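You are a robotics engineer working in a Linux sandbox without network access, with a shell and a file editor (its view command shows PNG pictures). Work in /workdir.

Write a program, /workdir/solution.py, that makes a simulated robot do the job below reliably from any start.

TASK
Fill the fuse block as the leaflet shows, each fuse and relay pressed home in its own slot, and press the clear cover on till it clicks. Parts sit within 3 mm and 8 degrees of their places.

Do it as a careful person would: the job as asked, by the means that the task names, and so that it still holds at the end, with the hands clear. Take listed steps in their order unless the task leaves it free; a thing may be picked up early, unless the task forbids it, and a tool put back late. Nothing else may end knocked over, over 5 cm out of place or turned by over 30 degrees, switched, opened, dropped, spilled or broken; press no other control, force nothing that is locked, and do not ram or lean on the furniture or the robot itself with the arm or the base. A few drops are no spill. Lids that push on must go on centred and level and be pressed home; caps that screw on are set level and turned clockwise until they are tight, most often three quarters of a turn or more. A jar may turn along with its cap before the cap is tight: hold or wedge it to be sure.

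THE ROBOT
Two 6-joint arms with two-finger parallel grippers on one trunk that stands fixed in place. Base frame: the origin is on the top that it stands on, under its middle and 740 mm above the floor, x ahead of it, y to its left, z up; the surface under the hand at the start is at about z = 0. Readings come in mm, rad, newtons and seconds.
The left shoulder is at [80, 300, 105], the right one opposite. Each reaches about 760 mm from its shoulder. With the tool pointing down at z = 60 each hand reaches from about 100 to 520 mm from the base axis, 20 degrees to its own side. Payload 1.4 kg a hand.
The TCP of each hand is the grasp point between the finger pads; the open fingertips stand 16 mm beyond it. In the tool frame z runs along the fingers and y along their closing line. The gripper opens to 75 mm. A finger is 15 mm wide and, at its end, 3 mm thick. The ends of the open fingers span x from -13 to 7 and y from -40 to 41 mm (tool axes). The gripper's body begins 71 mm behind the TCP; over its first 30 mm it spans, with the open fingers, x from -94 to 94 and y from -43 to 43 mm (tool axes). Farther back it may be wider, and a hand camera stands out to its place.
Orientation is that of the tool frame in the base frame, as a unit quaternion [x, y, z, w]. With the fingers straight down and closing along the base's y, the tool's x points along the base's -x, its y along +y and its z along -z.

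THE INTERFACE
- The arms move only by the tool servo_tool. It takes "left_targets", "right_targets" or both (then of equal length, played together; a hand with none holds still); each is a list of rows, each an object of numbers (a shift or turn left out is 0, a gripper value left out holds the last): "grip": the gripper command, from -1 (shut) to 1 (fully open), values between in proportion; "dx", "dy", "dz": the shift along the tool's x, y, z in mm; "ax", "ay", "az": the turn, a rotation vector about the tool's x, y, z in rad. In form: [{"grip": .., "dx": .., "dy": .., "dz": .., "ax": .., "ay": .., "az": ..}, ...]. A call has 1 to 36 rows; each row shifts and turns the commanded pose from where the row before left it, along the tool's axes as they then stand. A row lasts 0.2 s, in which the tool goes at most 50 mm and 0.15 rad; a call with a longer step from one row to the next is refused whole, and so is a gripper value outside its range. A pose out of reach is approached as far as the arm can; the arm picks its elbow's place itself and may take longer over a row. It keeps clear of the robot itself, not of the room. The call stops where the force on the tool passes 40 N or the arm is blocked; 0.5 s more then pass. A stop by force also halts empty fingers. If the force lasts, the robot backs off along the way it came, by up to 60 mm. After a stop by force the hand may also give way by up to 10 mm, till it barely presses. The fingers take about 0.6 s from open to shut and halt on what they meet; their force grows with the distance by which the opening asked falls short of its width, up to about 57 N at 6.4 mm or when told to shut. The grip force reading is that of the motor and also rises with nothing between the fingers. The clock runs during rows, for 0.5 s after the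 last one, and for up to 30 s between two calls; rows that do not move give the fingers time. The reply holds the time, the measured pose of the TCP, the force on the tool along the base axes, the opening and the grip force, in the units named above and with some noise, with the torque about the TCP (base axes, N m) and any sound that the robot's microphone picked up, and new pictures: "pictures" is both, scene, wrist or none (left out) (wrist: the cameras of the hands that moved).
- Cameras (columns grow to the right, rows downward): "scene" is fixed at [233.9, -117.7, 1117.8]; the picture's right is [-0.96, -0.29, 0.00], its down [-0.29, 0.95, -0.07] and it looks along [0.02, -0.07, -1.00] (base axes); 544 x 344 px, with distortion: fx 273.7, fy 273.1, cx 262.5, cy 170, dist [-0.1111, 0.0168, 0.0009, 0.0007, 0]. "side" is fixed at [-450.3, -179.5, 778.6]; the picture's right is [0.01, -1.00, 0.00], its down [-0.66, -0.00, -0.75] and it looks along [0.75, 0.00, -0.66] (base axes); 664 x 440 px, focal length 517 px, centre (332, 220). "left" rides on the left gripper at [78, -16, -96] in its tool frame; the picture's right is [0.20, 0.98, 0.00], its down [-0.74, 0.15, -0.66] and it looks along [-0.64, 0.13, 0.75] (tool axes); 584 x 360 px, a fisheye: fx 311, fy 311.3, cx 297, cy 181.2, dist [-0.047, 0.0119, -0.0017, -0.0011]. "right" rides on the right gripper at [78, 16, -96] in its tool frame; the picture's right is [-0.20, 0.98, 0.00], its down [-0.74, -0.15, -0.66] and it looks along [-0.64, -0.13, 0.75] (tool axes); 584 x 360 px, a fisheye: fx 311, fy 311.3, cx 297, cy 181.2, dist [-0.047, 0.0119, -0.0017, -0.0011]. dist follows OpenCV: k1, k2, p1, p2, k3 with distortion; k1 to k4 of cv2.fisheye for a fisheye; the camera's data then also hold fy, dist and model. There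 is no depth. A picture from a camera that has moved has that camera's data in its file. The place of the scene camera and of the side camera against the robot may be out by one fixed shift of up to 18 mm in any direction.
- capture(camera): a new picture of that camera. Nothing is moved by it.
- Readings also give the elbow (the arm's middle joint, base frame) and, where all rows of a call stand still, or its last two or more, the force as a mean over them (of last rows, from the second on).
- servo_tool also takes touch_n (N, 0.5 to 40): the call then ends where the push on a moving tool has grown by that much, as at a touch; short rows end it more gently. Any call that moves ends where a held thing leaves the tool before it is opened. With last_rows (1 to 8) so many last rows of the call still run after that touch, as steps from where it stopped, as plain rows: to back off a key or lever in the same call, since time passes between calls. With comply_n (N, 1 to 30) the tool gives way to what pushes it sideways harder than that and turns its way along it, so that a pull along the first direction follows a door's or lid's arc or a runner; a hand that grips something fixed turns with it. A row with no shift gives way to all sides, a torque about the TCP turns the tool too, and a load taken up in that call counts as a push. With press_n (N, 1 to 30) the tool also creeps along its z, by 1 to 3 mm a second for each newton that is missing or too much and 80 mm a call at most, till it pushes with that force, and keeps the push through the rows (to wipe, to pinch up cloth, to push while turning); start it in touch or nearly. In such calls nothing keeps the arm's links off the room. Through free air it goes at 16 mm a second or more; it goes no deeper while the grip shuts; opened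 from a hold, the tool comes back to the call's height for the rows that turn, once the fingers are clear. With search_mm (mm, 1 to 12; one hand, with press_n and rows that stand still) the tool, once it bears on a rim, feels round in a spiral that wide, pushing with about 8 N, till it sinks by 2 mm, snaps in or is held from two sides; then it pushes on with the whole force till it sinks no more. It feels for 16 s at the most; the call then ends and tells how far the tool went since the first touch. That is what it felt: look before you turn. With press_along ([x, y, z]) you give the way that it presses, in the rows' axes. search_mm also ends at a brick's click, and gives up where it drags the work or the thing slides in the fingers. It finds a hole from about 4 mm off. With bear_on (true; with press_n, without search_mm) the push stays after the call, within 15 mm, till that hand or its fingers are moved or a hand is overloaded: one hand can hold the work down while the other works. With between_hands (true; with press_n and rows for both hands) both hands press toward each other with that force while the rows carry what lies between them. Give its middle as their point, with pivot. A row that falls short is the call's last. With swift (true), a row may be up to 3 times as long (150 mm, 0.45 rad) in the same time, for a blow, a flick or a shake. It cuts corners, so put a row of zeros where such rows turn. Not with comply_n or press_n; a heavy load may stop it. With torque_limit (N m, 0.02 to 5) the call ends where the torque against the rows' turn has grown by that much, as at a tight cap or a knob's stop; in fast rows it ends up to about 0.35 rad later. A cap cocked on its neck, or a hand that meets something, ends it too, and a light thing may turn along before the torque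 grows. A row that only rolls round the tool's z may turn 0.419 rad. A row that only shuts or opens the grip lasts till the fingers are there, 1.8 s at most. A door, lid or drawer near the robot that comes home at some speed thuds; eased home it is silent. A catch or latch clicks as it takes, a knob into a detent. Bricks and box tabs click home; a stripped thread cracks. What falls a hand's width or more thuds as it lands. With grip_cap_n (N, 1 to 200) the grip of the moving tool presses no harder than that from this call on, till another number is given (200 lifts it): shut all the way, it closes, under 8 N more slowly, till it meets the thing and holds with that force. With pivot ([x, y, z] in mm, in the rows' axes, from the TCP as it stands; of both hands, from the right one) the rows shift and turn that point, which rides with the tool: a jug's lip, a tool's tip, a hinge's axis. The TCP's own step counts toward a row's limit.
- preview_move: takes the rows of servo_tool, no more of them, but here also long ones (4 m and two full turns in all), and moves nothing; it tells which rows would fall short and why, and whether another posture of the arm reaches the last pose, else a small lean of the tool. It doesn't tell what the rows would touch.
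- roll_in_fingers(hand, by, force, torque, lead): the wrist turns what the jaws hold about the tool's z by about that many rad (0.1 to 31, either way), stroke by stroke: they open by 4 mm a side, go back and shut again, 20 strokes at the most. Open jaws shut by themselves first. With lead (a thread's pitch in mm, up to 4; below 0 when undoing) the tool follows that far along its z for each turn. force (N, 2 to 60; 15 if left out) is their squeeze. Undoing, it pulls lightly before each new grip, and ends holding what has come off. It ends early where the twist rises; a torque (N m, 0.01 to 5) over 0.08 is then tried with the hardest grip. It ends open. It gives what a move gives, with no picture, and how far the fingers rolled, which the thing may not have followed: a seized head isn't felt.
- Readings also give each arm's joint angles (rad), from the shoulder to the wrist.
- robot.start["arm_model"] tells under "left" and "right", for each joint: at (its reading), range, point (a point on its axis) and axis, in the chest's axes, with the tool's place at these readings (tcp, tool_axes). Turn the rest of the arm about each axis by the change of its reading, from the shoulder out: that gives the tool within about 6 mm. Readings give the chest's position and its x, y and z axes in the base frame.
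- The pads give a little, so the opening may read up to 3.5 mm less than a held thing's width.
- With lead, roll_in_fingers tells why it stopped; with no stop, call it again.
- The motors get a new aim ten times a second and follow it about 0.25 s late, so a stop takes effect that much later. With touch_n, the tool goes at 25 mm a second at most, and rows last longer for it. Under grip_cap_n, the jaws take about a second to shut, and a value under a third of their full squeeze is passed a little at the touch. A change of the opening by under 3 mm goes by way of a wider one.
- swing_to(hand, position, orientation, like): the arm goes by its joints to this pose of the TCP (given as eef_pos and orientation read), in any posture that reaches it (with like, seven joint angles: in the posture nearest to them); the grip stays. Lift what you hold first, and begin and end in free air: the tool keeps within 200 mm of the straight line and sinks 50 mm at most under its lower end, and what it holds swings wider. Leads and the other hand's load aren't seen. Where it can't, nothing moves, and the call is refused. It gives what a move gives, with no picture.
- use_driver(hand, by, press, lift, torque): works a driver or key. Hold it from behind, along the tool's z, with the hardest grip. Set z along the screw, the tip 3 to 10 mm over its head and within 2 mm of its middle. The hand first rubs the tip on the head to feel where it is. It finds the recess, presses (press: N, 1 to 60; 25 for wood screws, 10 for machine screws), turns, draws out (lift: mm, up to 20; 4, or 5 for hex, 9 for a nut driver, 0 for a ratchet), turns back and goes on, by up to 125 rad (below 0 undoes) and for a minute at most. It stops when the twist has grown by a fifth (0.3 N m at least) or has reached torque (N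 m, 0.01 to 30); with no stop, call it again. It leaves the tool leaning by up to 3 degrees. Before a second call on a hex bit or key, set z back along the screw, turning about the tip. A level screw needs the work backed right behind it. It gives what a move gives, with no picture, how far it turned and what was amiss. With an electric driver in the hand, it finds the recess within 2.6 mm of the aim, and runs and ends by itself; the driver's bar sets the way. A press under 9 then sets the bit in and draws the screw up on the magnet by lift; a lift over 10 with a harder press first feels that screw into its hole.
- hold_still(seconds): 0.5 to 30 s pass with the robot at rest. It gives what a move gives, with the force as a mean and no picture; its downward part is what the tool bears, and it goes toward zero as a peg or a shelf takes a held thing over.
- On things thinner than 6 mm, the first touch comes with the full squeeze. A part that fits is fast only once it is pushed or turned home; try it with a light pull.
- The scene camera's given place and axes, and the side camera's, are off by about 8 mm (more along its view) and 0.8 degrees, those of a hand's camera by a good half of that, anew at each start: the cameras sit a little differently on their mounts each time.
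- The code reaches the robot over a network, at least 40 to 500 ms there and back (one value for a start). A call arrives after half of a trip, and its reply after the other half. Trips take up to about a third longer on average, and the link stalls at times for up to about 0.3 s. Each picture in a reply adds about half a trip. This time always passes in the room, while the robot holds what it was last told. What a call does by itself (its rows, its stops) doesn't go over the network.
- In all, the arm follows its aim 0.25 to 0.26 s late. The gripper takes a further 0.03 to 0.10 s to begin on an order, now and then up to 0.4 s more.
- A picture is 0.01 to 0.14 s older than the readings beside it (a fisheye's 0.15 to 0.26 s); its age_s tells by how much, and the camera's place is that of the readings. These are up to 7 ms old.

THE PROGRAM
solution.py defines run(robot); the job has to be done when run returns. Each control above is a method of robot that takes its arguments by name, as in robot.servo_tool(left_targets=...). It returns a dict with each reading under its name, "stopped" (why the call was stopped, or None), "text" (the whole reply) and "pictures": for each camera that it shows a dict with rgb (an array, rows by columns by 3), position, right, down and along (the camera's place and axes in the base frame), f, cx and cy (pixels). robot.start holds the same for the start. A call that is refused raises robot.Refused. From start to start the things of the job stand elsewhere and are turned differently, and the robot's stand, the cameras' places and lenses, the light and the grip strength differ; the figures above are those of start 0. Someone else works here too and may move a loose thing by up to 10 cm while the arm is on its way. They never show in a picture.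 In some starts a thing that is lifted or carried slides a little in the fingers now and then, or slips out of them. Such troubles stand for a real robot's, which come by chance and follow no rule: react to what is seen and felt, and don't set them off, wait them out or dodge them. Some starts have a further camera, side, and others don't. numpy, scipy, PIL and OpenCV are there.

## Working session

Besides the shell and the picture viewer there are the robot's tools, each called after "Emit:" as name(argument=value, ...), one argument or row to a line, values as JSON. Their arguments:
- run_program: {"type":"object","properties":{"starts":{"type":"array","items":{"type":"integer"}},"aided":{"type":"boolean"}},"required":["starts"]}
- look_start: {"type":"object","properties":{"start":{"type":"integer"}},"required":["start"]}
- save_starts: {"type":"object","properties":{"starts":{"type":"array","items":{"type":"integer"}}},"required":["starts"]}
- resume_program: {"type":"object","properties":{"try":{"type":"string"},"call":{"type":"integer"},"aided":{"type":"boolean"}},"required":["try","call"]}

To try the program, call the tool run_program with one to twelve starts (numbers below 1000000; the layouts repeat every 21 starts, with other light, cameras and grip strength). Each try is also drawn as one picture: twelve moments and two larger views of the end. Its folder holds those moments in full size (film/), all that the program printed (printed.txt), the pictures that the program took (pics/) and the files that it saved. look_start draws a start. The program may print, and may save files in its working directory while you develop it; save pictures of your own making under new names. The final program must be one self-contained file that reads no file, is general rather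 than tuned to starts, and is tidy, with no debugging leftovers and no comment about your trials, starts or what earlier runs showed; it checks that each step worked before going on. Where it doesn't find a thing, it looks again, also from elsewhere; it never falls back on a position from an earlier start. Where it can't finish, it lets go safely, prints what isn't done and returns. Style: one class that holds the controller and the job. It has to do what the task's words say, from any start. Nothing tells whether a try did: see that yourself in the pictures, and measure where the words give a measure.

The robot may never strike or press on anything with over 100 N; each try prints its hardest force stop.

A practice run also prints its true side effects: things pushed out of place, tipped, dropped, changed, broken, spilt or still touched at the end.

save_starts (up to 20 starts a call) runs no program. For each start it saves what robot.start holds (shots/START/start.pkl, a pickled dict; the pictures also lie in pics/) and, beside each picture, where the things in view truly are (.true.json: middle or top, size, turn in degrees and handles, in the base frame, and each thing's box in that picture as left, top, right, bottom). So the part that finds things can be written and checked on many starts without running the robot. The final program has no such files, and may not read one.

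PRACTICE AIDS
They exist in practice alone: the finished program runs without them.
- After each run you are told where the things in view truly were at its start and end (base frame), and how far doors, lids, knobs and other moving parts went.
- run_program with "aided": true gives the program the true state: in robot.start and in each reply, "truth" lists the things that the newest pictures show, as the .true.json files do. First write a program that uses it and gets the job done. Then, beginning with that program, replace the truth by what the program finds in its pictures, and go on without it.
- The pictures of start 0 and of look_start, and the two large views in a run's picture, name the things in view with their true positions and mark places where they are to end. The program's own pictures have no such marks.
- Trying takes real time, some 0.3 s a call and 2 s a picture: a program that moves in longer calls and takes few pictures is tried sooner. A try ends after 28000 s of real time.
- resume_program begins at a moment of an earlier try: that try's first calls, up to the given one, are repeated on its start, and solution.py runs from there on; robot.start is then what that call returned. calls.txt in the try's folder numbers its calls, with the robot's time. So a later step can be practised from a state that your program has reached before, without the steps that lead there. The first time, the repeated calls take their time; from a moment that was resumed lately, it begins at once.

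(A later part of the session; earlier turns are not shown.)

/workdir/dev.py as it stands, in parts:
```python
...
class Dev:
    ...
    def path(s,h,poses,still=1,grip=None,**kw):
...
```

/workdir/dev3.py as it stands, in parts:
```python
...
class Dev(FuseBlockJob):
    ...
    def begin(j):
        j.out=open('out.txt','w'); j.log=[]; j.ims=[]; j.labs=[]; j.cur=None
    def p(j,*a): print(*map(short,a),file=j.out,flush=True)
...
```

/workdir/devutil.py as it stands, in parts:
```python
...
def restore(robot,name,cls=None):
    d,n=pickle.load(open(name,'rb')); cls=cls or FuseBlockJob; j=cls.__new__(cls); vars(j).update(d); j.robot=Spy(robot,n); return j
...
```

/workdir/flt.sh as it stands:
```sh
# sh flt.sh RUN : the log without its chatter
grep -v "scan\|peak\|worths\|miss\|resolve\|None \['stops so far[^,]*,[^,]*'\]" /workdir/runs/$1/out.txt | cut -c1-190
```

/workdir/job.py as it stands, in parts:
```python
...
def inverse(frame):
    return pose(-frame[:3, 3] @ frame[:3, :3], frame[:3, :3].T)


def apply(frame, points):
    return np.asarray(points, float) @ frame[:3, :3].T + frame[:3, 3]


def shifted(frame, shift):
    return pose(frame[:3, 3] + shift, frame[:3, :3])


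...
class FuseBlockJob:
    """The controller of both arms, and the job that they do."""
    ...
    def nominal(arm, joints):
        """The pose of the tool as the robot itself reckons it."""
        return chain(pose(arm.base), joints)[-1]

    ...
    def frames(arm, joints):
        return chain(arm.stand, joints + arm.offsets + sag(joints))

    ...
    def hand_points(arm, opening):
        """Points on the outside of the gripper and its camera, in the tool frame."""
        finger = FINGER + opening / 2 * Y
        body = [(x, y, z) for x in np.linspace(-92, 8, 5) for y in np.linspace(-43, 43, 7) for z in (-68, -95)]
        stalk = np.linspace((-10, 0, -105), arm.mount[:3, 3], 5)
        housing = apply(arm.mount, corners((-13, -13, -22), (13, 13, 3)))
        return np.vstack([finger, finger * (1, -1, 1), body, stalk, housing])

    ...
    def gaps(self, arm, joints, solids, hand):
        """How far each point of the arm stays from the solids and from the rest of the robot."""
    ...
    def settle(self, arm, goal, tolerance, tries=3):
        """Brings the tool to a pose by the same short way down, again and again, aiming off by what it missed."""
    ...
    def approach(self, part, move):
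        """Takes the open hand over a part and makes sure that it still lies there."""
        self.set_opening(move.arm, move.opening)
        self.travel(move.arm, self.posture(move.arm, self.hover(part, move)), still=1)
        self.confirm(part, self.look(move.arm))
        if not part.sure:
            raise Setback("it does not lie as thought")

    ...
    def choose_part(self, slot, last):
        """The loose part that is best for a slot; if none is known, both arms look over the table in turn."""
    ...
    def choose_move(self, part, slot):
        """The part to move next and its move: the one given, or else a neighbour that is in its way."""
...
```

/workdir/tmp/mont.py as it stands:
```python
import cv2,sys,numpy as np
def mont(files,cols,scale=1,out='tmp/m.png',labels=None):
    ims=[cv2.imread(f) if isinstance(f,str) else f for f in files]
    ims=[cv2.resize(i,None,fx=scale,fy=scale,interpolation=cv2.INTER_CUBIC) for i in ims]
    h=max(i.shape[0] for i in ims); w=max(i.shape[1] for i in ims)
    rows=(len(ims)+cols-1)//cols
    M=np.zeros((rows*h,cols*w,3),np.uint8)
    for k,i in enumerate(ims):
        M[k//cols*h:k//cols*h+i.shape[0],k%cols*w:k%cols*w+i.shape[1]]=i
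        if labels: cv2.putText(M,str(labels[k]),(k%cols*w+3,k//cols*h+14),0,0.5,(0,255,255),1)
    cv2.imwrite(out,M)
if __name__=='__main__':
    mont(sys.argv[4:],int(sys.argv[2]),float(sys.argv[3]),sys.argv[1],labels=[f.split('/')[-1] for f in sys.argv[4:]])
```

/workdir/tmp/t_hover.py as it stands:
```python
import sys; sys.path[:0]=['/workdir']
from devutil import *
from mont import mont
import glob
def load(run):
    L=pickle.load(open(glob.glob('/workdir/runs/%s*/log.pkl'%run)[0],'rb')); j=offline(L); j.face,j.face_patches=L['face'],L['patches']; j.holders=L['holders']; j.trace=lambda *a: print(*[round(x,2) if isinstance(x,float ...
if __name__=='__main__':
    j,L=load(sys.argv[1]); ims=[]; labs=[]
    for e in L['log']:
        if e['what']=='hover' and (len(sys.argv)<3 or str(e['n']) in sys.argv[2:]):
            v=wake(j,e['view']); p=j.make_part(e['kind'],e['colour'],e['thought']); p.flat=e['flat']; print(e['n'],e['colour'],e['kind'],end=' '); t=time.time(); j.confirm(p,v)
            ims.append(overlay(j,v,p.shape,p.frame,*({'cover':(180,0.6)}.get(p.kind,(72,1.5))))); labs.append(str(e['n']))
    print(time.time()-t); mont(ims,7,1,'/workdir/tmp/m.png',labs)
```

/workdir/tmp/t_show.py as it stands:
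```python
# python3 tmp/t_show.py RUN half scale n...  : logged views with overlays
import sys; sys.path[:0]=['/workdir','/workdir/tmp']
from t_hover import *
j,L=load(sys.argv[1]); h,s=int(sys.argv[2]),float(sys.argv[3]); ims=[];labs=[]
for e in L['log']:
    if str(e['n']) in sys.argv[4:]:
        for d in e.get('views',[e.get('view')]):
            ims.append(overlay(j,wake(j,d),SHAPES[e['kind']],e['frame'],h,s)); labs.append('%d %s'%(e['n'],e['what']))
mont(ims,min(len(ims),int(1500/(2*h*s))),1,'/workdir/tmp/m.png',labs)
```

```bash
cd /workdir && cat > tmp/t_prev.py <<'EOF'
import sys; sys.path[:0]=['/workdir','/workdir/tmp']
from devutil import *
import collections
out,a0,a1=pickle.load(open('/workdir/tmp/prev.pkl','rb'))
j=FuseBlockJob.__new__(FuseBlockJob); j.arms=[Record(**a0),Record(**a1)]; arm=j.busy=j.arms[0]
S=[]
for o in out:
    m=re.search(r"row (\d+): ([^;]*);",o['text'])
    o['row'],o['why']=(int(m[1]),m[2]) if m else (None,'ok')
if __name__=='__main__':
    print(collections.Counter((o['kind'],o['why'],o['row'] is not None and o['row']<=2) for o in out))
    for kind in range(3):
        rows=[]
        for o in out:
            if o['kind']!=kind or (o['row'] or 9)<=2: continue
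            q=o['path'][(o['row'] or 0)-2 if o['row'] else -1]; hand=j.hand_points(arm,max(o['opening'],1)); g=j.gaps(arm,q,[],hand); i=g.argmin()
            rows.append((g.min(),o['why'][-14:],('ball%d'%(i-len(hand))) if i>=len(hand) else hand[i].round().astype(int).tolist(),int(o['opening'])))
        rows.sort(key=lambda r:-r[0]); print(kind,len(rows),np.percentile([r[0] for r in rows],(0,10,25,50,75,90,100)).round())
        for r in rows[:10]+rows[10::8]: print('   ',round(r[0]),*r[1:])
EOF
python3 tmp/t_prev.py
```

```text
Counter({(0, 'the arm would meet the other arm', False): 105, (1, "the arm would meet the robot's body", False): 87, (2, "the arm would meet the robot's body", True): 58, (1, "the arm would meet the robot's body", True): 49, (2, 'ok', False): 41, (2, "the arm would meet the robot's body", False): 36, (0, "the arm would meet the robot's body", True): 16, (0, 'ok', False): 11, (0, "the arm would meet the robot's body", False): 8, (1, 'joint 6 at its end (1 is at the shoulder)', True): 4, (2, 'joint 6 at its end (1 is at the shoulder)', True): 4, (2, 'joint 4 at its end (1 is at the shoulder)', True): 1})
0 124 [-27. -21. -16. -11.  -6.   5.  17.]
    17 e robot's body [-98, -20, -56] 40
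    14  the other arm ball7 40
    14  the other arm ball7 0
    12  the other arm ball7 40
    12 e robot's body [-98, 26, -56] 0
    11  the other arm ball5 0
    10 e robot's body [-98, 45, -56] 40
    9 e robot's body ball5 40
    8  the other arm ball7 40
    8  the other arm [-92, 43, -68] 0
    7  the other arm ball7 0
    0  the other arm ball7 40
    -4  the other arm [-98, -13, -56] 0
    -6 ok ball5 0
    -8  the other arm [-92, 43, -95] 40
    -9  the other arm [-98, 26, -56] 0
    -10 e robot's body [-98, -20, -56] 40
    -11  the other arm ball7 40
    -12  the other arm ball7 40
    -14  the other arm [-98, 45, -56] 40
    -16  the other arm [89, 5, -86] 40
    -17  the other arm ball7 0
    -19  the other arm ball5 0
    -22  the other arm ball5 0
    -26 ok ball5 40
1 87 [-12.  -7.  -4.   0.   4.  10.  48.]
    48 e robot's body [6, 11, -14] 0
    40 e robot's body [-42, 43, -68] 40
    36 e robot's body [99, 34, -105] 40
    36 e robot's body [99, 34, -105] 0
    29 e robot's body [8, -43, -68] 0
    27 e robot's body [-17, 43, -68] 0
    20 e robot's body [6, 45, -70] 40
    16 e robot's body [-17, -43, -95] 40
    14 e robot's body [6, 45, -56] 40
    8 e robot's body [-17, -43, -68] 0
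    7 e robot's body [6, -45, -70] 40
    5 e robot's body [6, 38, -34] 40
    3 e robot's body [8, -43, -68] 0
    2 e robot's body [105, 8, -105] 0
    0 e robot's body [99, 34, -105] 40
    -1 e robot's body [99, 34, -105] 0
    -2 e robot's body [6, -35, -26] 40
    -4 e robot's body [8, -43, -68] 0
    -6 e robot's body [99, 34, -105] 40
    -10 e robot's body [99, 34, -105] 0
2 77 [-29. -28. -27. -25. -10.  -1.  24.]
    24 e robot's body [-67, -43, -95] 40
    20 e robot's body [8, -43, -95] 0
    15 e robot's body ball7 0
    7 e robot's body [-92, -43, -68] 0
    6 e robot's body ball7 0
    3 e robot's body ball7 0
    1 e robot's body [-98, -45, -56] 40
    -1 e robot's body [89, 5, -86] 40
    -2 e robot's body [8, -43, -68] 0
    -2 e robot's body ball7 40
    -3 e robot's body [-98, 26, -56] 0
    -9 ok [69, 1, -103] 0
    -16 ok [6, 45, -70] 40
    -23 e robot's body [-98, -45, -56] 40
    -25 e robot's body [69, 1, -103] 40
    -26 ok [-92, 43, -68] 0
    -27 e robot's body [99, 34, -105] 0
    -28 ok ball7 40
    -29 ok ball7 40
```

```bash
cd /workdir && cat > e3.py <<'EOF'
from dev3 import *
class D(Dev):
    def take_reply(j,arm,reply,path=()):
        super().take_reply(arm,reply,path)
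        known=('_eef_pos','_orientation','_ft_force','_torque','_width','_gripper_force','_joint angles','_elbow','chest','t:','truth','picture')
        print(j.robot.n,reply['stopped'],[l for l in reply['text'].split('\n') if not any(k in l for k in known)],(j.nominal(arm,arm.joints)-j.nominal(arm,path[-1] if len(path) else arm.command))[:3,3])
def run(robot):
    j=restore(robot,'/workdir/runs/035_start0/state_276.pkl',D); j.begin(); j.reply=robot.start
    slot=j.slots[6]; p=j.choose_part(slot,None); p,m=j.choose_move(p,slot); arm=m.arm
    j.approach(p,m)
    j.settle(arm,shifted(p.frame@m.pick,14*Z),1.5,1)
    print(j.reply['text'][:1500])
EOF
```

```text
(no output)
```

Emit:
resume_program(
  try="035_start0",
  call=276,
)

```text
start 0: the program ran to its end; ended at 677 s after 4 calls; force stops 0; side effects: none; picture: runs/038_start0/film.png
truly, at the start (base frame, mm): red small fuse middle [351.0, -4.0, 10.0], turned 166.0 degrees; blue small fuse middle [410.0, -51.0, 10.0], turned 127.0 degrees; yellow small fuse middle [109.0, 120.0, 10.0], turned -11.0 degrees; blue small fuse middle [218.0, -35.0, 10.0], turned 105.0 degrees; red small fuse middle [346.0, -56.0, 10.0], turned -127.0 degrees; green maxi fuse middle [280.0, -16.0, 16.0], turned 142.0 degrees; orange maxi fuse middle [180.0, 248.0, 5.0], turned 61.0 degrees; green maxi fuse middle [113.0, -166.0, 5.0], turned -154.0 degrees; white cube relay middle [289.0, -320.0, 19.0], turned -96.0 degrees; grey cube relay middle [338.0, -428.0, 19.0], turned 160.0 degrees; grey cube relay middle [599.0, -407.0, 19.0], turned 155.0 degrees; clear fuse cover middle [539.0, -246.0, 33.0], turned -25.0 degrees; relay holder middle [463.0, -371.0, 9.0], turned -45.0 degrees;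 leaflet middle [512.0, 83.0, 133.0], turned -47.0 degrees; fuse holder middle [110.0, 39.0, 9.0], turned -45.0 degrees
truly, at the end (base frame, mm): red small fuse middle [226.0, -128.0, 48.0], turned 135.0 degrees; blue small fuse middle [250.0, -153.0, 47.0], turned 135.0 degrees; yellow small fuse middle [275.0, -177.0, 47.0], turned 135.0 degrees; blue small fuse middle [300.0, -202.0, 47.0], turned -45.0 degrees; red small fuse middle [325.0, -227.0, 47.0], turned 135.0 degrees; green maxi fuse middle [280.0, -16.0, 16.0], turned 142.0 degrees; orange maxi fuse middle [180.0, 248.0, 5.0], turned 61.0 degrees; green maxi fuse middle [256.0, -115.0, 48.0], turned 135.0 degrees; white cube relay middle [289.0, -320.0, 19.0], turned -96.0 degrees; grey cube relay middle [338.0, -428.0, 19.0], turned 160.0 degrees; grey cube relay middle [599.0, -407.0, 19.0], turned 155.0 degrees; clear fuse cover middle [539.0, -246.0, 33.0], turned -25.0 degrees; fuse holder middle [110.0, 39.0, 9.0], turned -45.0 degrees; leaflet middle [512.0, 83.0, 133.0], turned -47.0 degrees
277 None ['left_mean force: [0.22, 0.19, -0.2]', 'right_mean force: [-1.55, -1.59, -2.02]', "right joints allow a turn about the tool's z of: [2.269, -2.094]"] [2.83 4.74 9.81]
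278 None ['right hand out of reach, approached as far as the arm can: row 25 (row 25: the arm would meet the other arm; short by 4.0 mm and 0.0 rad)', "right joints allow a turn about the tool's z of: [1.396, 0.0]"] [15.22 11.56 49.44]
279 None ['left_mean force: [-0.02, 0.06, 0.46]', 'right_mean force: [-0.59, -3.73, -1.61]', "right joints allow a turn about the tool's z of: [1.396, 0.0]"] [15.36 11.59 49.64]
280 None ["right joints allow a turn about the tool's z of: [1.571, -0.349]"] [13.7  17.89 56.65]
t: 677.3
left_eef_pos: [-20.9, 510.2, 243.1]
left_orientation: [0.797, -0.54, -0.223, -0.15]
left_ft_force: [1.4, -0.6, -0.4]
left_torque: [-0.02, 0.05, 0.0]
left_width: 0.0
left_gripper_force: 43.4
left_joint angles: [-1.934, -0.398, 0.0, 1.7, 1.293, 1.58, 0.014]
left_elbow: [89.8, 221.6, 349.5]
right_eef_pos: [198.7, 257.4, 73.2]
right_orientation: [-0.5, 0.812, 0.161, 0.255]
right_ft_force: [-0.1, 1.2, -0.3]
right_torque: [-0.03, 0.01, -0.02]
right_width: 36.1
right_gripper_force: 0.1
right_joint angles: [1.351, 0.878, 0.0, 0.848, 0.817, 1.705, 0.206]
right_elbow: [109.3, -80.6, 274.5]
right joints allow a turn about the tool's z of: [1.571, -0.349]
chest position: [0.0, -0.2, 105.0]
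chest axes: [[1.0, 0.0, 0.0], [0.0, 1.0, 0.0], [0.0, 0.0, 1.0]]
```

```bash
cd /workdir
cat > tmp/t_prev2.py <<'EOF'
from t_prev import *
rows=[]
for o in out:
    if (o['row'] or 9)<=2 or not o['row']: continue
    q=o['path'][o['row']-2]; hand=j.hand_points(arm,max(o['opening'],1)); g=j.gaps(arm,q,[],hand); F=j.frames(arm,q)
    if g.min()>7: rows.append((g.min(),o['kind'],o['why'][-10:],q.round(2),apply(inverse(F[0]),F[-1][:3,3]).round(),o['row'],re.search(r'short by[^;)]*',o['text'])[0]))
for r in sorted(rows,key=lambda r:-r[0]): print(round(r[0]),*r[1:])
EOF
cd tmp && python3 t_prev2.py
```

```text
48 1 bot's body [-1.01 -0.07  2.24  1.42 -0.04 -0.86] [106. -31. -25.] 5 short by 3.0 mm and 0.0 rad
40 1 bot's body [ 1.44 -0.28  2.57  1.13  0.51 -1.12] [  98. -119.  -44.] 7 short by 6.0 mm and 0.0 rad
36 1 bot's body [-0.82 -0.69  2.66  0.78 -0.76 -1.08] [162.  82. -52.] 11 short by 6.0 mm and 0.0 rad
36 1 bot's body [-0.96 -0.28  2.52  0.8  -0.68 -0.93] [171.  73. -77.] 10 short by 4.0 mm and 0.0 rad
29 1 bot's body [-1.26  0.16  2.52  1.07 -0.36  0.29] [ 64.  68. -92.] 11 short by 6.0 mm and 0.0 rad
27 1 bot's body [ 1.16 -0.19  2.61  1.11  0.42 -1.05] [  75. -105.  -66.] 11 short by 6.0 mm and 0.0 rad
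24 2 bot's body [ 2.11 -0.12  2.01  1.1  -0.05 -0.12] [231.  -0.  -1.] 19 short by 5.0 mm and 0.0 rad
20 2 bot's body [ 2.11 -0.12  2.05  1.04 -0.17 -0.73] [244.  -5. -11.] 19 short by 4.0 mm and 0.0 rad
20 1 bot's body [ 1.19 -0.24  2.63  1.04  0.32 -0.91] [ 77. -88. -80.] 12 short by 5.0 mm and 0.0 rad
17 0 bot's body [ 1.37  0.71  1.31  0.71 -0.45 -0.85] [503.  39. -87.] 15 short by 4.0 mm and 0.0 rad
16 1 bot's body [ 0.23 -0.33  2.66  1.09 -0.44  0.9 ] [ 71.  99. -69.] 14 short by 3.0 mm and 0.0 rad
15 2 bot's body [ 2.06 -0.14  2.12  1.29 -0.18  0.71] [168.  55.  -7.] 12 short by 5.0 mm and 0.0 rad
14 0  other arm [ 1.43  0.55  1.44  0.74  0.06 -0.51] [460. -34. -58.] 23 short by 4.0 mm and 0.0 rad
14 1 bot's body [ 1.41 -0.11  2.49  1.3   0.23 -0.93] [ 62. -75. -50.] 14 short by 7.0 mm and 0.0 rad
14 0  other arm [1.42 0.58 1.47 0.55 0.65 0.78] [496. -79. -49.] 18 short by 4.0 mm and 0.0 rad
12 0  other arm [1.44 0.56 1.55 0.36 0.36 0.42] [514. -45. -62.] 20 short by 4.0 mm and 0.0 rad
12 0 bot's body [ 1.34  0.81  1.12  0.88 -0.55 -0.49] [494.  66. -81.] 16 short by 4.0 mm and 0.0 rad
11 0  other arm [ 1.4   0.59  1.36  0.77 -0.1  -0.19] [470.   5. -58.] 21 short by 3.0 mm and 0.0 rad
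10 0 bot's body [ 1.41  0.63  1.43  0.56 -0.2  -0.33] [500.  16. -82.] 21 short by 6.0 mm and 0.0 rad
9 0 bot's body [1.39 0.84 1.09 1.3  0.7  1.67] [452. -78. -83.] 16 short by 5.0 mm and 0.0 rad
8 0  other arm [1.46 0.45 1.65 0.3  0.21 0.17] [504. -30. -42.] 24 short by 4.0 mm and 0.0 rad
8 1 bot's body [-1.59 -0.81  2.58  1.24 -0.44  0.65] [ 74.  92. -24.] 17 short by 4.0 mm and 0.0 rad
8 0  other arm [1.46 0.51 1.64 0.19 0.12 0.12] [525. -18. -58.] 25 short by 6.0 mm and 0.0 rad
```

```bash
cd /workdir && sh flt.sh 035_start5 | grep -v "press\|held\|parts" | head -120 | cut -c1-150
```

```text
start 20:56:59
SURVEY 24 70
MOVE n 92 t 254 red small at [-426.   32.  -31.] right  x 35 35 open 33.10 33.10 to [ 0. 33.  7.]
      confirm 0.86 0.81 0.47 [-1.9   0.64 -0.22 -0.    0.02 -2.3 ]
       T-me [7.4 1.4 0.8] yaw -24.0 tilt 0 (me 0)
      closed 17.90 [ 0.06  0.4  -0.03]
FIND AGAIN 106 red small
MOVE n 112 t 306 red small at [ 0. 33.  3.] right  x 0 0 open 33.10 33.10 to [-33.  27.   3.]
      confirm 0.93 0.73 0.77 [-0.16 -0.08 -0.65 -0.    0.15 -0.01]
       T-me [9.9 2.2 0.5] yaw -67.0 tilt 90 (me 90)
      closed 17.80 [ 0.08 -0.16  0.  ]
MOVE n 125 t 340 red small at [-35.  35.   3.] right  x 0 0 open 33.10 33.10 to [-33.  27.   3.]
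      confirm 0.95 0.89 0.90 [-0.5  -0.08 -0.06  0.01 -0.68 -0.  ]
       T-me [10.2  1.8  0.5] yaw -67.0 tilt 90 (me 90)
      closed 17.80 [ 0.11 -0.42 -0.26]
MOVE n 138 t 372 red small at [-35.  33.   3.] right  x 0 0 open 33.10 33.10 to [-33.  27.   3.]
      confirm 0.96 0.90 0.89 [ 0.25 -0.06  0.16  0.01  0.59 -0.01]
       T-me [10.3  1.9  0.5] yaw -67.0 tilt 90 (me 90)
      closed 17.70 [-0.02  0.07  0.04]
MOVE n 150 t 400 red small at [-36.  33.   3.] right  x 0 0 open 33.10 33.10 to [-33.  27.   3.]
      confirm 0.95 0.81 0.90 [ 0.31 -0.06 -0.29  0.01  0.75 -0.01]
       T-me [10.3  1.4  0.5] yaw -67.0 tilt 90 (me 90)
      closed 17.90 [-0.29  0.35  0.01]
MOVE n 163 t 430 red small at [-35.  32.   3.] right  x 0 0 open 33.10 33.10 to [-33.  27.   3.]
      confirm 0.95 0.87 0.88 [-0.05 -0.07 -0.24  0.01 -0.37 -0.02]
       T-me [10.5  2.   0.5] yaw -67.0 tilt 90 (me 90)
      closed 17.90 [-0.18  0.37 -0.1 ]
MOVE n 176 t 460 blue small at [ 44. 111. -31.] right  x 5 5 open 33.10 33.10 HOME [ 35. -41.   0.]
      confirm 0.92 0.71 0.15 [-0.06 -1.23 -0.09 -0.03  0.    0.11]
       T-me [10.1  2.8  0.5] yaw -115.0 tilt 0 (me 0)
      closed 17.80 [-0.51 -0.08 -0.56]
      note [ 0.    0.    0.09 -0.29 -0.01 23.  ] False T-me [10.6  2.1 -0.4] yaw -91.0 tilt 1 (me 0)
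      ! 191 492 None ['heard: snap'] w 17.80
   HOME 498
MOVE n 195 t 498 yellow small at [-195.   69.  -31.] right  x 0 0 open 33.10 33.10 HOME [  0. -41.   0.]
      confirm 0.86 0.85 0.11 [-0.73 -0.96 -0.1  -0.03  0.02 -0.61]
       T-me [9.6 1.2 0.8] yaw -126.0 tilt 0 (me 0)
      closed 18.00 [ 0.12  0.63 -0.3 ]
      note [ 0.    0.   -0.05 -0.24 -0.04 20.  ] False T-me [10.4  1.  -0.1] yaw -90.0 tilt 1 (me 1)
      note [-0.05 -0.25 -2.84 20.  ] False T-me [10.7  1.4 -0.3] yaw -90.0 tilt 1 (me 1)
      ! 214 538 None ['heard: snap'] w 18.00
   HOME 542
MOVE n 240 t 618 blue small at [-350.   41.  -41.] left askew x 1 0 open 26.22 33.10 to [-321. -197.  -41.]
      confirm 0.92 0.66 0.46 [-1.52 -0.05  0.13  0.    0.21  0.01]
       T-me [8.3 0.9 0.5] yaw 109.0 tilt 90 (me 90)
      closed 17.70 [ 1.04 -0.81  0.13]
MOVE n 254 t 654 blue small at [-315. -195.  -41.] right  x 45 45 open 33.10 33.10 HOME [-35. -41.   0.]
      confirm 0.83 0.83 0.59 [ 1.51 -0.11 -5.97  0.02 -0.36  0.01]
       T-me [10.4 -3.7  0.6] yaw 19.0 tilt 90 (me 90)
      closed 17.90 [ 1.56  1.91 -0.01]
      note [ 0.    0.    1.05  1.12 -4.27 24.  ] False T-me [ 8.9 -0.9  3.8] yaw 88.0 tilt 5 (me 1)
      note [ 0.68  0.48 -4.64 23.  ] False T-me [ 8.7 -1.8  3.5] yaw 89.0 tilt 4 (me 1)
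RECOVER 289 it does not click home w 0.20 False
FIND AGAIN 289 blue small
MOVE n 295 t 752 blue small at [-35. -29.   3.] right  x 0 0 open 33.10 33.10 to [-6. 31.  3.]
      confirm 0.96 0.86 0.78 [-0.3  -0.09 -0.35  0.01  0.35 -0.01]
       T-me [10.1  1.4  0.5] yaw 90.0 tilt 90 (me 90)
      closed 17.90 [-0.08  1.14  0.06]
MOVE n 308 t 781 blue small at [-4. 33.  3.] right  x 40 50 open 33.10 33.10 HOME [-35. -41.   0.]
      confirm 0.93 0.58 0.74 [-1.49 -0.03  0.77  0.01 -4.51  0.  ]
       T-me [11.   2.8  0.5] yaw 14.0 tilt 90 (me 90)
      closed 17.80 [ 0.24  1.42 -0.07]
      note [ 0.    0.    0.01  4.52 -0.18  6.  ] False T-me [11.   0.6 -0.8] yaw 90.0 tilt 3 (me 1)
      note [ 0.    0.   -1.81 -1.19 -0.11  5.  ] False T-me [10.4  1.2 -1.1] yaw 91.0 tilt 3 (me 1)
      note [-1.23  0.3  -1.41  6.  ] False T-me [11.1  0.5 -1. ] yaw 91.0 tilt 3 (me 1)
      note [ 0.    2.2  -4.62  3.95  3.33  7.  ] False T-me [10.   1.5 -0.8] yaw 90.0 tilt 4 (me 3)
      note [ 0.    2.2  -1.22  1.71  1.6   7.  ] False T-me [10.6  0.7 -1.3] yaw 90.0 tilt 4 (me 3)
      note [ 0.54  0.73 -1.67  4.  ] False T-me [10.   2.  -1.1] yaw 90.0 tilt 2 (me 3)
      note [ 0.   -2.2  -5.89  9.88 11.38 10.  ] False T-me [10.1  1.6 -1. ] yaw 89.0 tilt 6 (me 7)
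      note [ 0.   -2.2  -1.99  4.22 10.95  7.  ] False T-me [10.7  0.9 -0.4] yaw 89.0 tilt 7 (me 7)
      note [ 0.   -2.2  -2.75  0.17 11.49  8.  ] False T-me [ 9.9  2.2 -0.7] yaw 89.0 tilt 7 (me 7)
      note [ 0.   -2.2  -0.53  1.37 11.75  8.  ] False T-me [10.1  0.7 -1. ] yaw 89.0 tilt 7 (me 8)
      note [ 0.97 -3.51  8.31  4.  ] False T-me [10.3  1.4 -0.7] yaw 88.0 tilt 7 (me 7)
      note [ 0.    0.   -5.39  8.19 21.8  16.  ] False T-me [ 9.8  1.6 -1. ] yaw 88.0 tilt 10 (me 10)
RECOVER 377 it does not go into its slot w 17.80 True
FIND AGAIN 382 blue small
MOVE n 391 t 951 blue small at [-42.  57.   3.] right  x 0 0 open 26.10 33.10 to [-6. 31.  3.]
      confirm 0.83 0.91 0.89 [-0.29  0.    0.52  0.01  0.64  0.  ]
       T-me [10.5  0.9  0.5] yaw -14.0 tilt 90 (me 90)
      closed 0.00 [-0.19 -0.09 -1.25]
RECOVER 400 the fingers did not close on it squarely w 26.00 False
FIND AGAIN 400 blue small
MOVE n 409 t 994 blue small at [-43.  57.   3.] right  x 0 0 open 26.10 33.10 to [-6. 31.  3.]
      confirm 0.94 0.91 0.89 [ 0.38  0.    0.06 -0.   -0.06  0.  ]
       T-me [10.5  0.3  0.5] yaw -14.0 tilt 90 (me 90)
      closed 0.00 [ 0.04  0.34 -0.8 ]
RECOVER 418 the fingers did not close on it squarely w 25.90 False
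FIND AGAIN 418 blue small
MOVE n 430 t 1038 red small at [  2. -87. -41.] right  z 20 20 open 26.40 26.40 to [-6. 31.  3.]
      confirm 0.91 0.82 0.88 [-0.44  0.08  0.18  0.01 -0.09 -0.04]
       T-me [10.   1.6  0.6] yaw 2.0 tilt 90 (me 90)
      closed 0.10 [ -0.57 -10.84  -1.34]
RECOVER 439 the fingers did not close on it squarely w 26.10 False
FIND AGAIN 440 red small
MOVE n 446 t 1076 red small at [  2. -87. -41.] right  z 20 20 open 26.40 26.40 to [-6. 31.  3.]
      confirm 0.89 0.74 0.90 [-0.28  0.07 -0.    0.    1.21 -0.04]
       T-me [10.   1.7  0.5] yaw 2.0 tilt 90 (me 90)
      closed 0.10 [ -1.03 -10.7   -1.3 ]
RECOVER 455 the fingers did not close on it squarely w 25.90 False
FIND AGAIN 456 red small
MOVE n 468 t 1129 red small at [  2. -86. -41.] right  z 20 20 open 19.40 26.40 to [-6. 31.  3.]
      confirm 0.92 0.74 0.87 [ 0.44 -0.03  0.88  0.01 -2.45 -0.02]
       T-me [9.7 2.4 0.5] yaw 2.0 tilt 90 (me 90)
      closed 0.00 [-0.78 -8.78 -0.9 ]
RECOVER 477 the fingers did not close on it squarely w 19.20 False
FIND AGAIN 478 red small
MOVE n 484 t 1170 red small at [-35.  33.   3.] right  x 0 0 open 33.10 33.10 to [-6. 32.  3.]
      confirm 0.70 0.90 0.20 [ 1.32  0.02  0.69 -0.    0.86  0.  ]
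       T-me [10.4  0.4  0.4] yaw -67.0 tilt 90 (me 90)
      closed 0.00 [-0.36 -0.02 -1.93]
RECOVER 493 the fingers did not close on it squarely w 32.90 False
FIND AGAIN 493 red small
MOVE n 502 t 1210 red small at [-37.  34.   3.] right  x 0 0 open 33.10 33.10 to [-6. 32.  3.]
      confirm 0.83 0.85 0.20 [ 0.82  0.01 -0.88 -0.    0.45 -0.  ]
       T-me [10.7 -0.2  0.4] yaw -67.0 tilt 90 (me 90)
      closed 0.20 [ 0.29  0.11 -0.98]
RECOVER 511 the fingers did not close on it squarely w 33.10 False
FIND AGAIN 511 red small
MOVE n 517 t 1244 red small at [-37.  33.   3.] right  x 0 0 open 33.10 33.10 to [-6. 32.  3.]
      confirm 0.66 0.90 0.20 [ 0.36 -0.   -0.55  0.    1.12 -0.  ]
```

```bash
cd /workdir
grep -A22 "^MOVE n 254" runs/035_start5/out.txt | cut -c1-170; echo; sh flt.sh 035_start14 | grep -v "press\|parts" | awk '/blue small at/{f=1} f' | head -40 | cut -c1-170; grep -B14 -A3 "40 N" runs/035_start15/out.txt | head -22 | cut -c1-170; grep -B6 -A1 "40 N" runs/035_start5/out.txt | head -9 | cut -c1-170;  grep -B22 "does not click" runs/035_start13/out.txt | cut -c1-170; python3 tmp/t_show.py 035_start5 60 2.5 $(python3 -c "print(*range(255,288))")
```

```text
MOVE n 254 t 654 blue small at [-315. -195.  -41.] right  x 45 45 open 33.10 33.10 HOME [-35. -41.   0.]
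      confirm 0.83 0.83 0.59 [ 1.51 -0.11 -5.97  0.02 -0.36  0.01]
       T-me [10.4 -3.7  0.6] yaw 19.0 tilt 90 (me 90)
      miss [ 3.54 -1.46  0.46]
      miss [1.39 0.98 0.9 ]
      miss [-0.73 -0.43  0.55]
      closed 17.90 [ 1.56  1.91 -0.01]
      held False 24 moved [0.36 0.01 3.07] [ 0.03  4.33 -0.04] [0.53 0.2 ] w 17.90 T-me [ 8.2 -0.4  2.9] yaw 89.0 tilt 2 (me 5)
      miss [ 2.02 -0.47 -0.94]
      miss [ 1.41 -1.77 -0.65]
      note [ 0.    0.    1.05  1.12 -4.27 24.  ] False T-me [ 8.9 -0.9  3.8] yaw 88.0 tilt 5 (me 1)
      press 12 False None [0.1 1.5 7.6]
      note [ 0.68  0.48 -4.64 23.  ] False T-me [ 8.7 -1.8  3.5] yaw 89.0 tilt 4 (me 1)
      miss [-1.57  2.39  7.25]
      miss [-0.33  0.49  0.76]
      press 12 False None [0.9 0.2 5.2]
      press 20 False None [-1.4 -0.6 12.6]
      press 28 False None [-1.3  0.2 19.2]
      press 36 False None [-1.2  0.7 26.7]
RECOVER 289 it does not click home w 0.20 False
FIND AGAIN 289 blue small
      worths []
      worths [1.44]

MOVE n 81 t 221 blue small at [ -44. -126.  -31.] left  x 0 0 open 33.10 33.10 HOME [-35. -41.   0.]
      confirm 0.92 0.71 0.10 [-0.94 -0.81 -0.07 -0.02 -0.   -0.82]
       T-me [-5.6 -0.8  0.5] yaw -174.0 tilt 0 (me 0)
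      closed 0.10 [-0.23  0.16 -1.02]
RECOVER 89 the fingers did not close on it squarely w 33.10 False
FIND AGAIN 90 blue small
MOVE n 96 t 259 blue small at [ -51. -126.  -41.] left  x 0 0 open 33.10 33.10 to [-369. -137.  -41.]
      confirm 0.92 0.79 0.84 [-0.13  0.06  0.76 -0.01  0.13  0.01]
       T-me [-5.8 -0.9  0.5] yaw -167.0 tilt 90 (me 90)
      closed 18.00 [ 0.27 -0.06 -0.06]
MOVE n 109 t 304 blue small at [-374. -136.  -41.] left  x 0 0 open 33.10 33.10 to [-369. -137.  -41.]
      confirm 0.95 0.85 0.88 [-0.38  0.07 -0.04 -0.   -0.47  0.02]
       T-me [-4.1 -1.   0.5] yaw 163.0 tilt 90 (me 90)
      closed 17.80 [ 0.12 -0.25  0.12]
MOVE n 122 t 338 blue small at [-375. -134.  -41.] left  x 0 0 open 33.10 33.10 to [-369. -137.  -41.]
      confirm 0.94 0.87 0.81 [ 0.12  0.06 -0.51  0.   -1.37  0.02]
       T-me [-4.6 -1.1  0.5] yaw 164.0 tilt 90 (me 90)
      closed 17.80 [-0.2  -0.05 -0.12]
MOVE n 135 t 372 blue small at [-375. -134.  -41.] left  x 0 0 open 33.10 33.10 to [-369. -137.  -41.]
      confirm 0.94 0.83 0.89 [-0.85  0.09  0.43 -0.   -0.33  0.02]
       T-me [-4.3 -1.6  0.5] yaw 163.0 tilt 90 (me 90)
      closed 17.90 [ 0.04  0.05 -0.09]
MOVE n 147 t 401 blue small at [-376. -133.  -41.] left  x 0 0 open 33.10 33.10 to [-369. -137.  -41.]
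      confirm 0.95 0.83 0.90 [-1.22  0.06 -0.69 -0.   -0.23  0.01]
       T-me [-4.4 -0.8  0.5] yaw 163.0 tilt 90 (me 90)
      closed 17.90 [-1.4   0.11 -0.07]
MOVE n 159 t 429 yellow small at [-65. 115. -31.] left  x 0 0 open 33.10 33.10 HOME [  0. -41.   0.]
      confirm 0.87 0.95 0.10 [-1.65 -0.02 -0.06 -0.03 -0.01  0.01]
       T-me [-5.1  0.1  0.6] yaw 104.0 tilt 0 (me 0)
      closed 17.60 [-0.39  0.36 -1.6 ]
      held False 26 moved [-0.5  -0.03 -1.26] [ 0.06 -0.56 -0.08] [0.89 0.45] w 17.60 T-me [-4.9 -0.2 -0.4] yaw 90.0 tilt 1 (me 1)
      held True 21 moved [ 0.22  0.22 -0.49] [-0.07  1.25 -0.02] [0.78 0.68] w 17.60 T-me [-5.6  0.1 -0.6] yaw 90.0 tilt 1 (me 1)
      note [ 0.    0.   -0.1  -0.53 -0.03 21.  ] False T-me [-5.6  0.1 -0.6] yaw 90.0 tilt 1 (me 1)
      ! 174 463 None ['heard: snap'] w 17.60
   HOME 469
MOVE n 178 t 469 red small at [-273. -113.  -31.] left  x 0 0 open 33.10 33.10 HOME [-70. -41.   0.]
      confirm 0.86 0.83 0.15 [-0.57 -0.53 -0.06 -0.03 -0.    2.12]
       T-me [-5.1 -1.1  0.6] yaw 154.0 tilt 0 (me 0)
      closed 17.80 [-0.18 -0.56 -1.49]
      held False 26 moved [-0.37 -0.1  -2.32] [ 0.07 -0.81 -0.04] [0.64 0.69] w 17.80 T-me [-4.5 -0.6  0.2] yaw 90.0 tilt 1 (me 1)
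      press 28 True None [-0.5  0.1 24.3]
   HOME 830
MOVE n 335 t 830 white relay at [  64. -232.  -20.] right  x 0 0 open 42.00 42.00 HOME [-58.  35.   0.]
      confirm 0.94 0.92 0.09 [ 0.33  0.42 -0.24  0.08 -0.01  0.26]
       T-me [-6.1  2.   0.3] yaw -138.0 tilt 0 (me 0)
      miss [ 0.66 -0.54  0.27]
      closed 27.40 [ 0.23  0.48 -1.03]
      held False 17 moved [-1.06 -0.15 -0.49] [-0.25 -0.64  0.07] [0.86 0.09] w 27.40 T-me [-6.8  0.2  1.8] yaw -45.0 tilt 1 (me 1)
      miss [-1.02  0.38 -0.78]
      miss [ 0.81  1.1  -0.13]
      note [ 0.    0.   -0.15  1.24 -2.74 18.  ] False T-me [-6.2 -0.2  2.2] yaw -45.0 tilt 0 (me 1)
      press 12 False None [-1.4 -1.  10.3]
      note [-0.14  1.24 -6.87 18.  ] False T-me [-6.  -0.9  2.5] yaw -45.0 tilt 0 (me 1)
      press 20 False None [ 0.1  0.9 18.9]
      ! 354 874 stopped in row 3 (right hand): the force on the tool passed its limit at 40 N (the readings are from after the stop); the commanded pose is now the measur
      press 28 True stopped in row 3 (right hand): the force on the tool passed its limit at 40 N (the readings are from after the stop); the commanded pose is now the me
      ! 355 876 None ['stops so far: 1, the hardest at 40 N'] w 26.90
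      ! 356 878 None ['stops so far: 1, the hardest at 40 N'] w 42.10
      ! 357 880 None ['stops so far: 1, the hardest at 40 N'] w 42.10
   HOME 880
MOVE n 357 t 880 grey relay at [ 365. -184.  -20.] right  y 40 40 open 42.00 42.00 HOME [-0. 35.  0.]
      ! 358 881 None ['stops so far: 1, the hardest at 40 N'] w 42.10
MOVE n 557 t 1335 red small at [  2. -86. -41.] right  z 20 20 open 26.40 26.40 to [ 433. -129.  -41.]
      confirm 0.92 0.78 0.88 [-0.05  0.07  0.44 -0.    0.55 -0.03]
       T-me [10.   2.1  0.5] yaw 2.0 tilt 90 (me 90)
      miss [23.67 14.49 32.97]
      miss [22.3  13.89 32.48]
      miss [21.86 13.4  31.57]
      ! 565 1362 stopped in row 3 (right hand): the force on the tool passed its limit at 40 N (the readings are from after the stop); the commanded pose is now the measu
      closed 0.30 [ -1.81 -13.51   0.94]
      ! 566 1363 None ['stops so far: 1, the hardest at 40 N'] w 26.00
       T-me [-6.6 -0.7  0.8] yaw -143.0 tilt 90 (me 90)
      miss [-2.69 -0.98 -0.53]
      miss [ 0.17  0.87 -0.2 ]
      closed 27.80 [-0.99  0.09 -0.07]
MOVE n 304 t 730 green maxi at [-34.  34.   4.] right  x 45 45 open 43.20 43.20 HOME [ 58. -10.   0.]
      confirm 0.69 0.68 0.87 [-1.01  0.03 -2.63 -0.   -0.06 -0.01]
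       T-me [-6.6  1.2  0.6] yaw -158.0 tilt 90 (me 90)
      miss [-0.73 -0.42 -0.92]
      closed 27.90 [ 0.24 -0.22  0.  ]
      held True 8 moved [-1.01 -0.02 -1.28] [-0.01  0.43  0.03] [0.54 0.82] w 27.90 T-me [-6.1 -0.6  0.6] yaw -158.0 tilt 90 (me 91)
      held False 9 moved [-0.11 -0.14  0.52] [-0.14  1.39  0.18] [0.59 0.68] w 27.90 T-me [-6.7 -0.9  0. ] yaw 135.0 tilt 1 (me 1)
      miss [-0.71 -1.7   1.5 ]
      miss [-2.94 -0.23 -1.14]
      note [ 0.    0.   -0.71 -0.36 -1.42 11.  ] False T-me [-6.9 -0.3  0.6] yaw 135.0 tilt 2 (me 0)
      press 12 False None [1.3 0.2 9.8]
      note [-0.27  0.09 -7.19 10.  ] False T-me [-6.3 -0.4  1. ] yaw 135.0 tilt 2 (me 0)
      miss [ 0.89  0.98 -1.59]
      miss [-3.1   0.14 -4.29]
      press 12 False None [ 0.7  0.1 14.9]
      press 20 False None [ 0.8  0.2 22.9]
      press 28 False None [-0.8  0.2 26.8]
      press 36 False None [-1.   0.9 33.2]
RECOVER 336 it does not click home w 0.00 False
```

View /workdir/tmp/m.png

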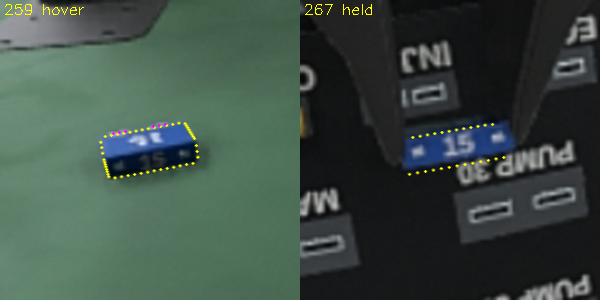

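```bash
cd /workdir && grep -A14 "does not click" runs/035_start13/out.txt | cut -c1-170; echo; grep -A8 "^MOVE n 81" runs/035_start14/out.txt | cut -c1-150; sh flt.sh 035_start14 | grep "MOVE\|RECOVER\|parts\|SURVEY" | tail -22 | cut -c1-150; cat tmp/t_plan2.py
```

```text
RECOVER 336 it does not click home w 0.00 False
FIND AGAIN 336 green maxi
      worths []
      worths [1.23]
      worths [1.23 1.07]
      resolve maxi green True [ 0.67  0.38  0.61  0.    0.51 -0.13  0.11  1.  ] True
   parts rg[43, -128] rg[-41, -166] rw[207, 61] mg[55, -10] cb[326, 143]
MOVE n 342 t 809 green maxi at [ 55. -10.  13.] right  x 0 0 open 43.20 43.20 HOME [ 58. -10.   0.]
      confirm 0.63 0.55 0.21 [ 0.36  0.53 -0.04 -0.01  0.04  3.89]
       T-me [-4.3 -1.5  0.7] yaw 135.0 tilt 8 (me 0)
      miss [ 0.69 -1.25  0.39]
      closed 28.40 [ 1.03 -0.81 -0.77]
      held False 25 moved [-0.25 -0.49 -0.11] [-0.07 -0.82  0.62] [0.59 0.61] w 28.60 T-me [-7.  -1.   0.3] yaw 132.0 tilt 2 (me 1)
      miss [-0.3   0.03  0.14]
      held True 21 moved [ 1.49  0.1  -1.63] [ 0.18 -2.88 -0.01] [0.49 0.57] w 28.50 T-me [-5.5 -0.6 -0.6] yaw 133.0 tilt 1 (me 3)

MOVE n 81 t 221 blue small at [ -44. -126.  -31.] left  x 0 0 open 33.10 33.10 HOME [-35. -41.   0.]
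      confirm 0.92 0.71 0.10 [-0.94 -0.81 -0.07 -0.02 -0.   -0.82]
       T-me [-5.6 -0.8  0.5] yaw -174.0 tilt 0 (me 0)
      miss [-1.44 -1.3   0.87]
      miss [-0.3  -0.97  0.26]
      closed 0.10 [-0.23  0.16 -1.02]
RECOVER 89 the fingers did not close on it squarely w 33.10 False
FIND AGAIN 90 blue small
      worths []
SURVEY 24 70
   parts rg[284, -153] rg[428, -23] rg[50, 130] mg[-375, 139]/90 mg[7, -148]/90 mo[-435, -50]/90 sr[-273, -113] sr[-204, -133] sb[-44, -126] sb[-227, 
MOVE n 81 t 221 blue small at [ -44. -126.  -31.] left  x 0 0 open 33.10 33.10 HOME [-35. -41.   0.]
RECOVER 89 the fingers did not close on it squarely w 33.10 False
   parts rg[284, -153] rg[428, -23] rg[50, 130] mg[-375, 139]/90 mg[7, -148]/90 mo[-435, -50]/90 sr[-273, -113] sr[-204, -133] sb[-51, -126]/90 sb[-22
MOVE n 96 t 259 blue small at [ -51. -126.  -41.] left  x 0 0 open 33.10 33.10 to [-369. -137.  -41.]
MOVE n 109 t 304 blue small at [-374. -136.  -41.] left  x 0 0 open 33.10 33.10 to [-369. -137.  -41.]
MOVE n 122 t 338 blue small at [-375. -134.  -41.] left  x 0 0 open 33.10 33.10 to [-369. -137.  -41.]
MOVE n 135 t 372 blue small at [-375. -134.  -41.] left  x 0 0 open 33.10 33.10 to [-369. -137.  -41.]
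MOVE n 147 t 401 blue small at [-376. -133.  -41.] left  x 0 0 open 33.10 33.10 to [-369. -137.  -41.]
MOVE n 159 t 429 yellow small at [-65. 115. -31.] left  x 0 0 open 33.10 33.10 HOME [  0. -41.   0.]
MOVE n 178 t 469 red small at [-273. -113.  -31.] left  x 0 0 open 33.10 33.10 HOME [-70. -41.   0.]
MOVE n 196 t 505 blue small at [-227.  119.  -31.] left  x 0 0 open 33.10 33.10 HOME [ 35. -41.   0.]
MOVE n 216 t 547 red small at [-204. -133.  -31.] left  x 0 0 open 33.10 33.10 HOME [ 70. -41.   0.]
MOVE n 235 t 589 blue small at [-375. -135.  -41.] left  x 0 0 open 33.10 33.10 to [-369. -137.  -41.]
MOVE n 248 t 624 blue small at [-375. -136.  -41.] left  x 0 0 open 33.10 33.10 to [-369. -137.  -41.]
MOVE n 262 t 658 blue small at [-376. -134.  -41.] left  x 0 0 open 33.10 33.10 to [-369. -137.  -41.]
MOVE n 275 t 688 blue small at [-374. -134.  -41.] left  x 0 0 open 33.10 33.10 to [-369. -137.  -41.]
MOVE n 289 t 720 blue small at [-375. -134.  -41.] left  x 0 0 open 33.10 33.10 to [-369. -137.  -41.]
MOVE n 301 t 749 blue small at [-376. -135.  -41.] left  x 0 0 open 33.10 33.10 to [-369. -137.  -41.]
from t_plan import *
W=pickle.load(open('/workdir/tmp/worlds.pkl','rb'))
def seen_world(s):
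    if s not in W: return world(s)
    L=W[s]; j=offline(L); j.holders,j.cover,j.parts=L['holders'],L['cover'],L['parts']
    j.worker=next(a for a in j.arms if a.name==L['worker']); j.helper=next(a for a in j.arms if a.name!=L['worker']); return j
if __name__=='__main__':
  for s in map(int,sys.argv[1:]):
    j=seen_world(s); o=[]; t0=time.time()
    for kind,colour,x,y in PLAN+(('cover','black',0,0),):
        c=[p for p in j.parts+[j.cover] if p and p.kind==kind and p.colour==colour and not p.home]
        if not c: o.append('--'); continue
        p=c[0]; slot=pose((x,y,36*(kind=='cover'))); txt=kind[0]+colour[0]+':'
        for k in range(5):
            t1=time.time(); m=j.plan(p,slot)
            if m is None: txt+='FAIL'; break
            txt+='%s%s%s%d/%d%s'%('H' if m.arm is j.helper else '','~' if m.pick is not m.grip else '','xyz'[np.abs(m.axes[:,1]).argmax()],round(slant(p.frame@m.pick)/DEG),round(slant(m.target.frame@m.grip)/DEG),'' if m.target.home else ('F,' if m.target.frame[2,3]>40 else 'T,'))
            if m.pick is not m.grip: txt+='[c%.1f o%.0f]'%(m.cost,m.opening-m.span)
            if time.time()-t1>5: txt+='(%ds)'%(time.time()-t1)
            p.frame=m.target.frame; p.sure=True
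            if not m.target.home: p.frame=j.resting(p.shape,levelled(p.frame[:3,:3]),j.middle(p)*(1,1,0)+j.lowest(p.frame,p.shape.corners)*Z)
            if m.target.home: break
        p.home=p.sure=True; p.frame=j.block@slot; o.append(txt)
    print(s,' '.join(o),round(time.time()-t0),flush=True)
```

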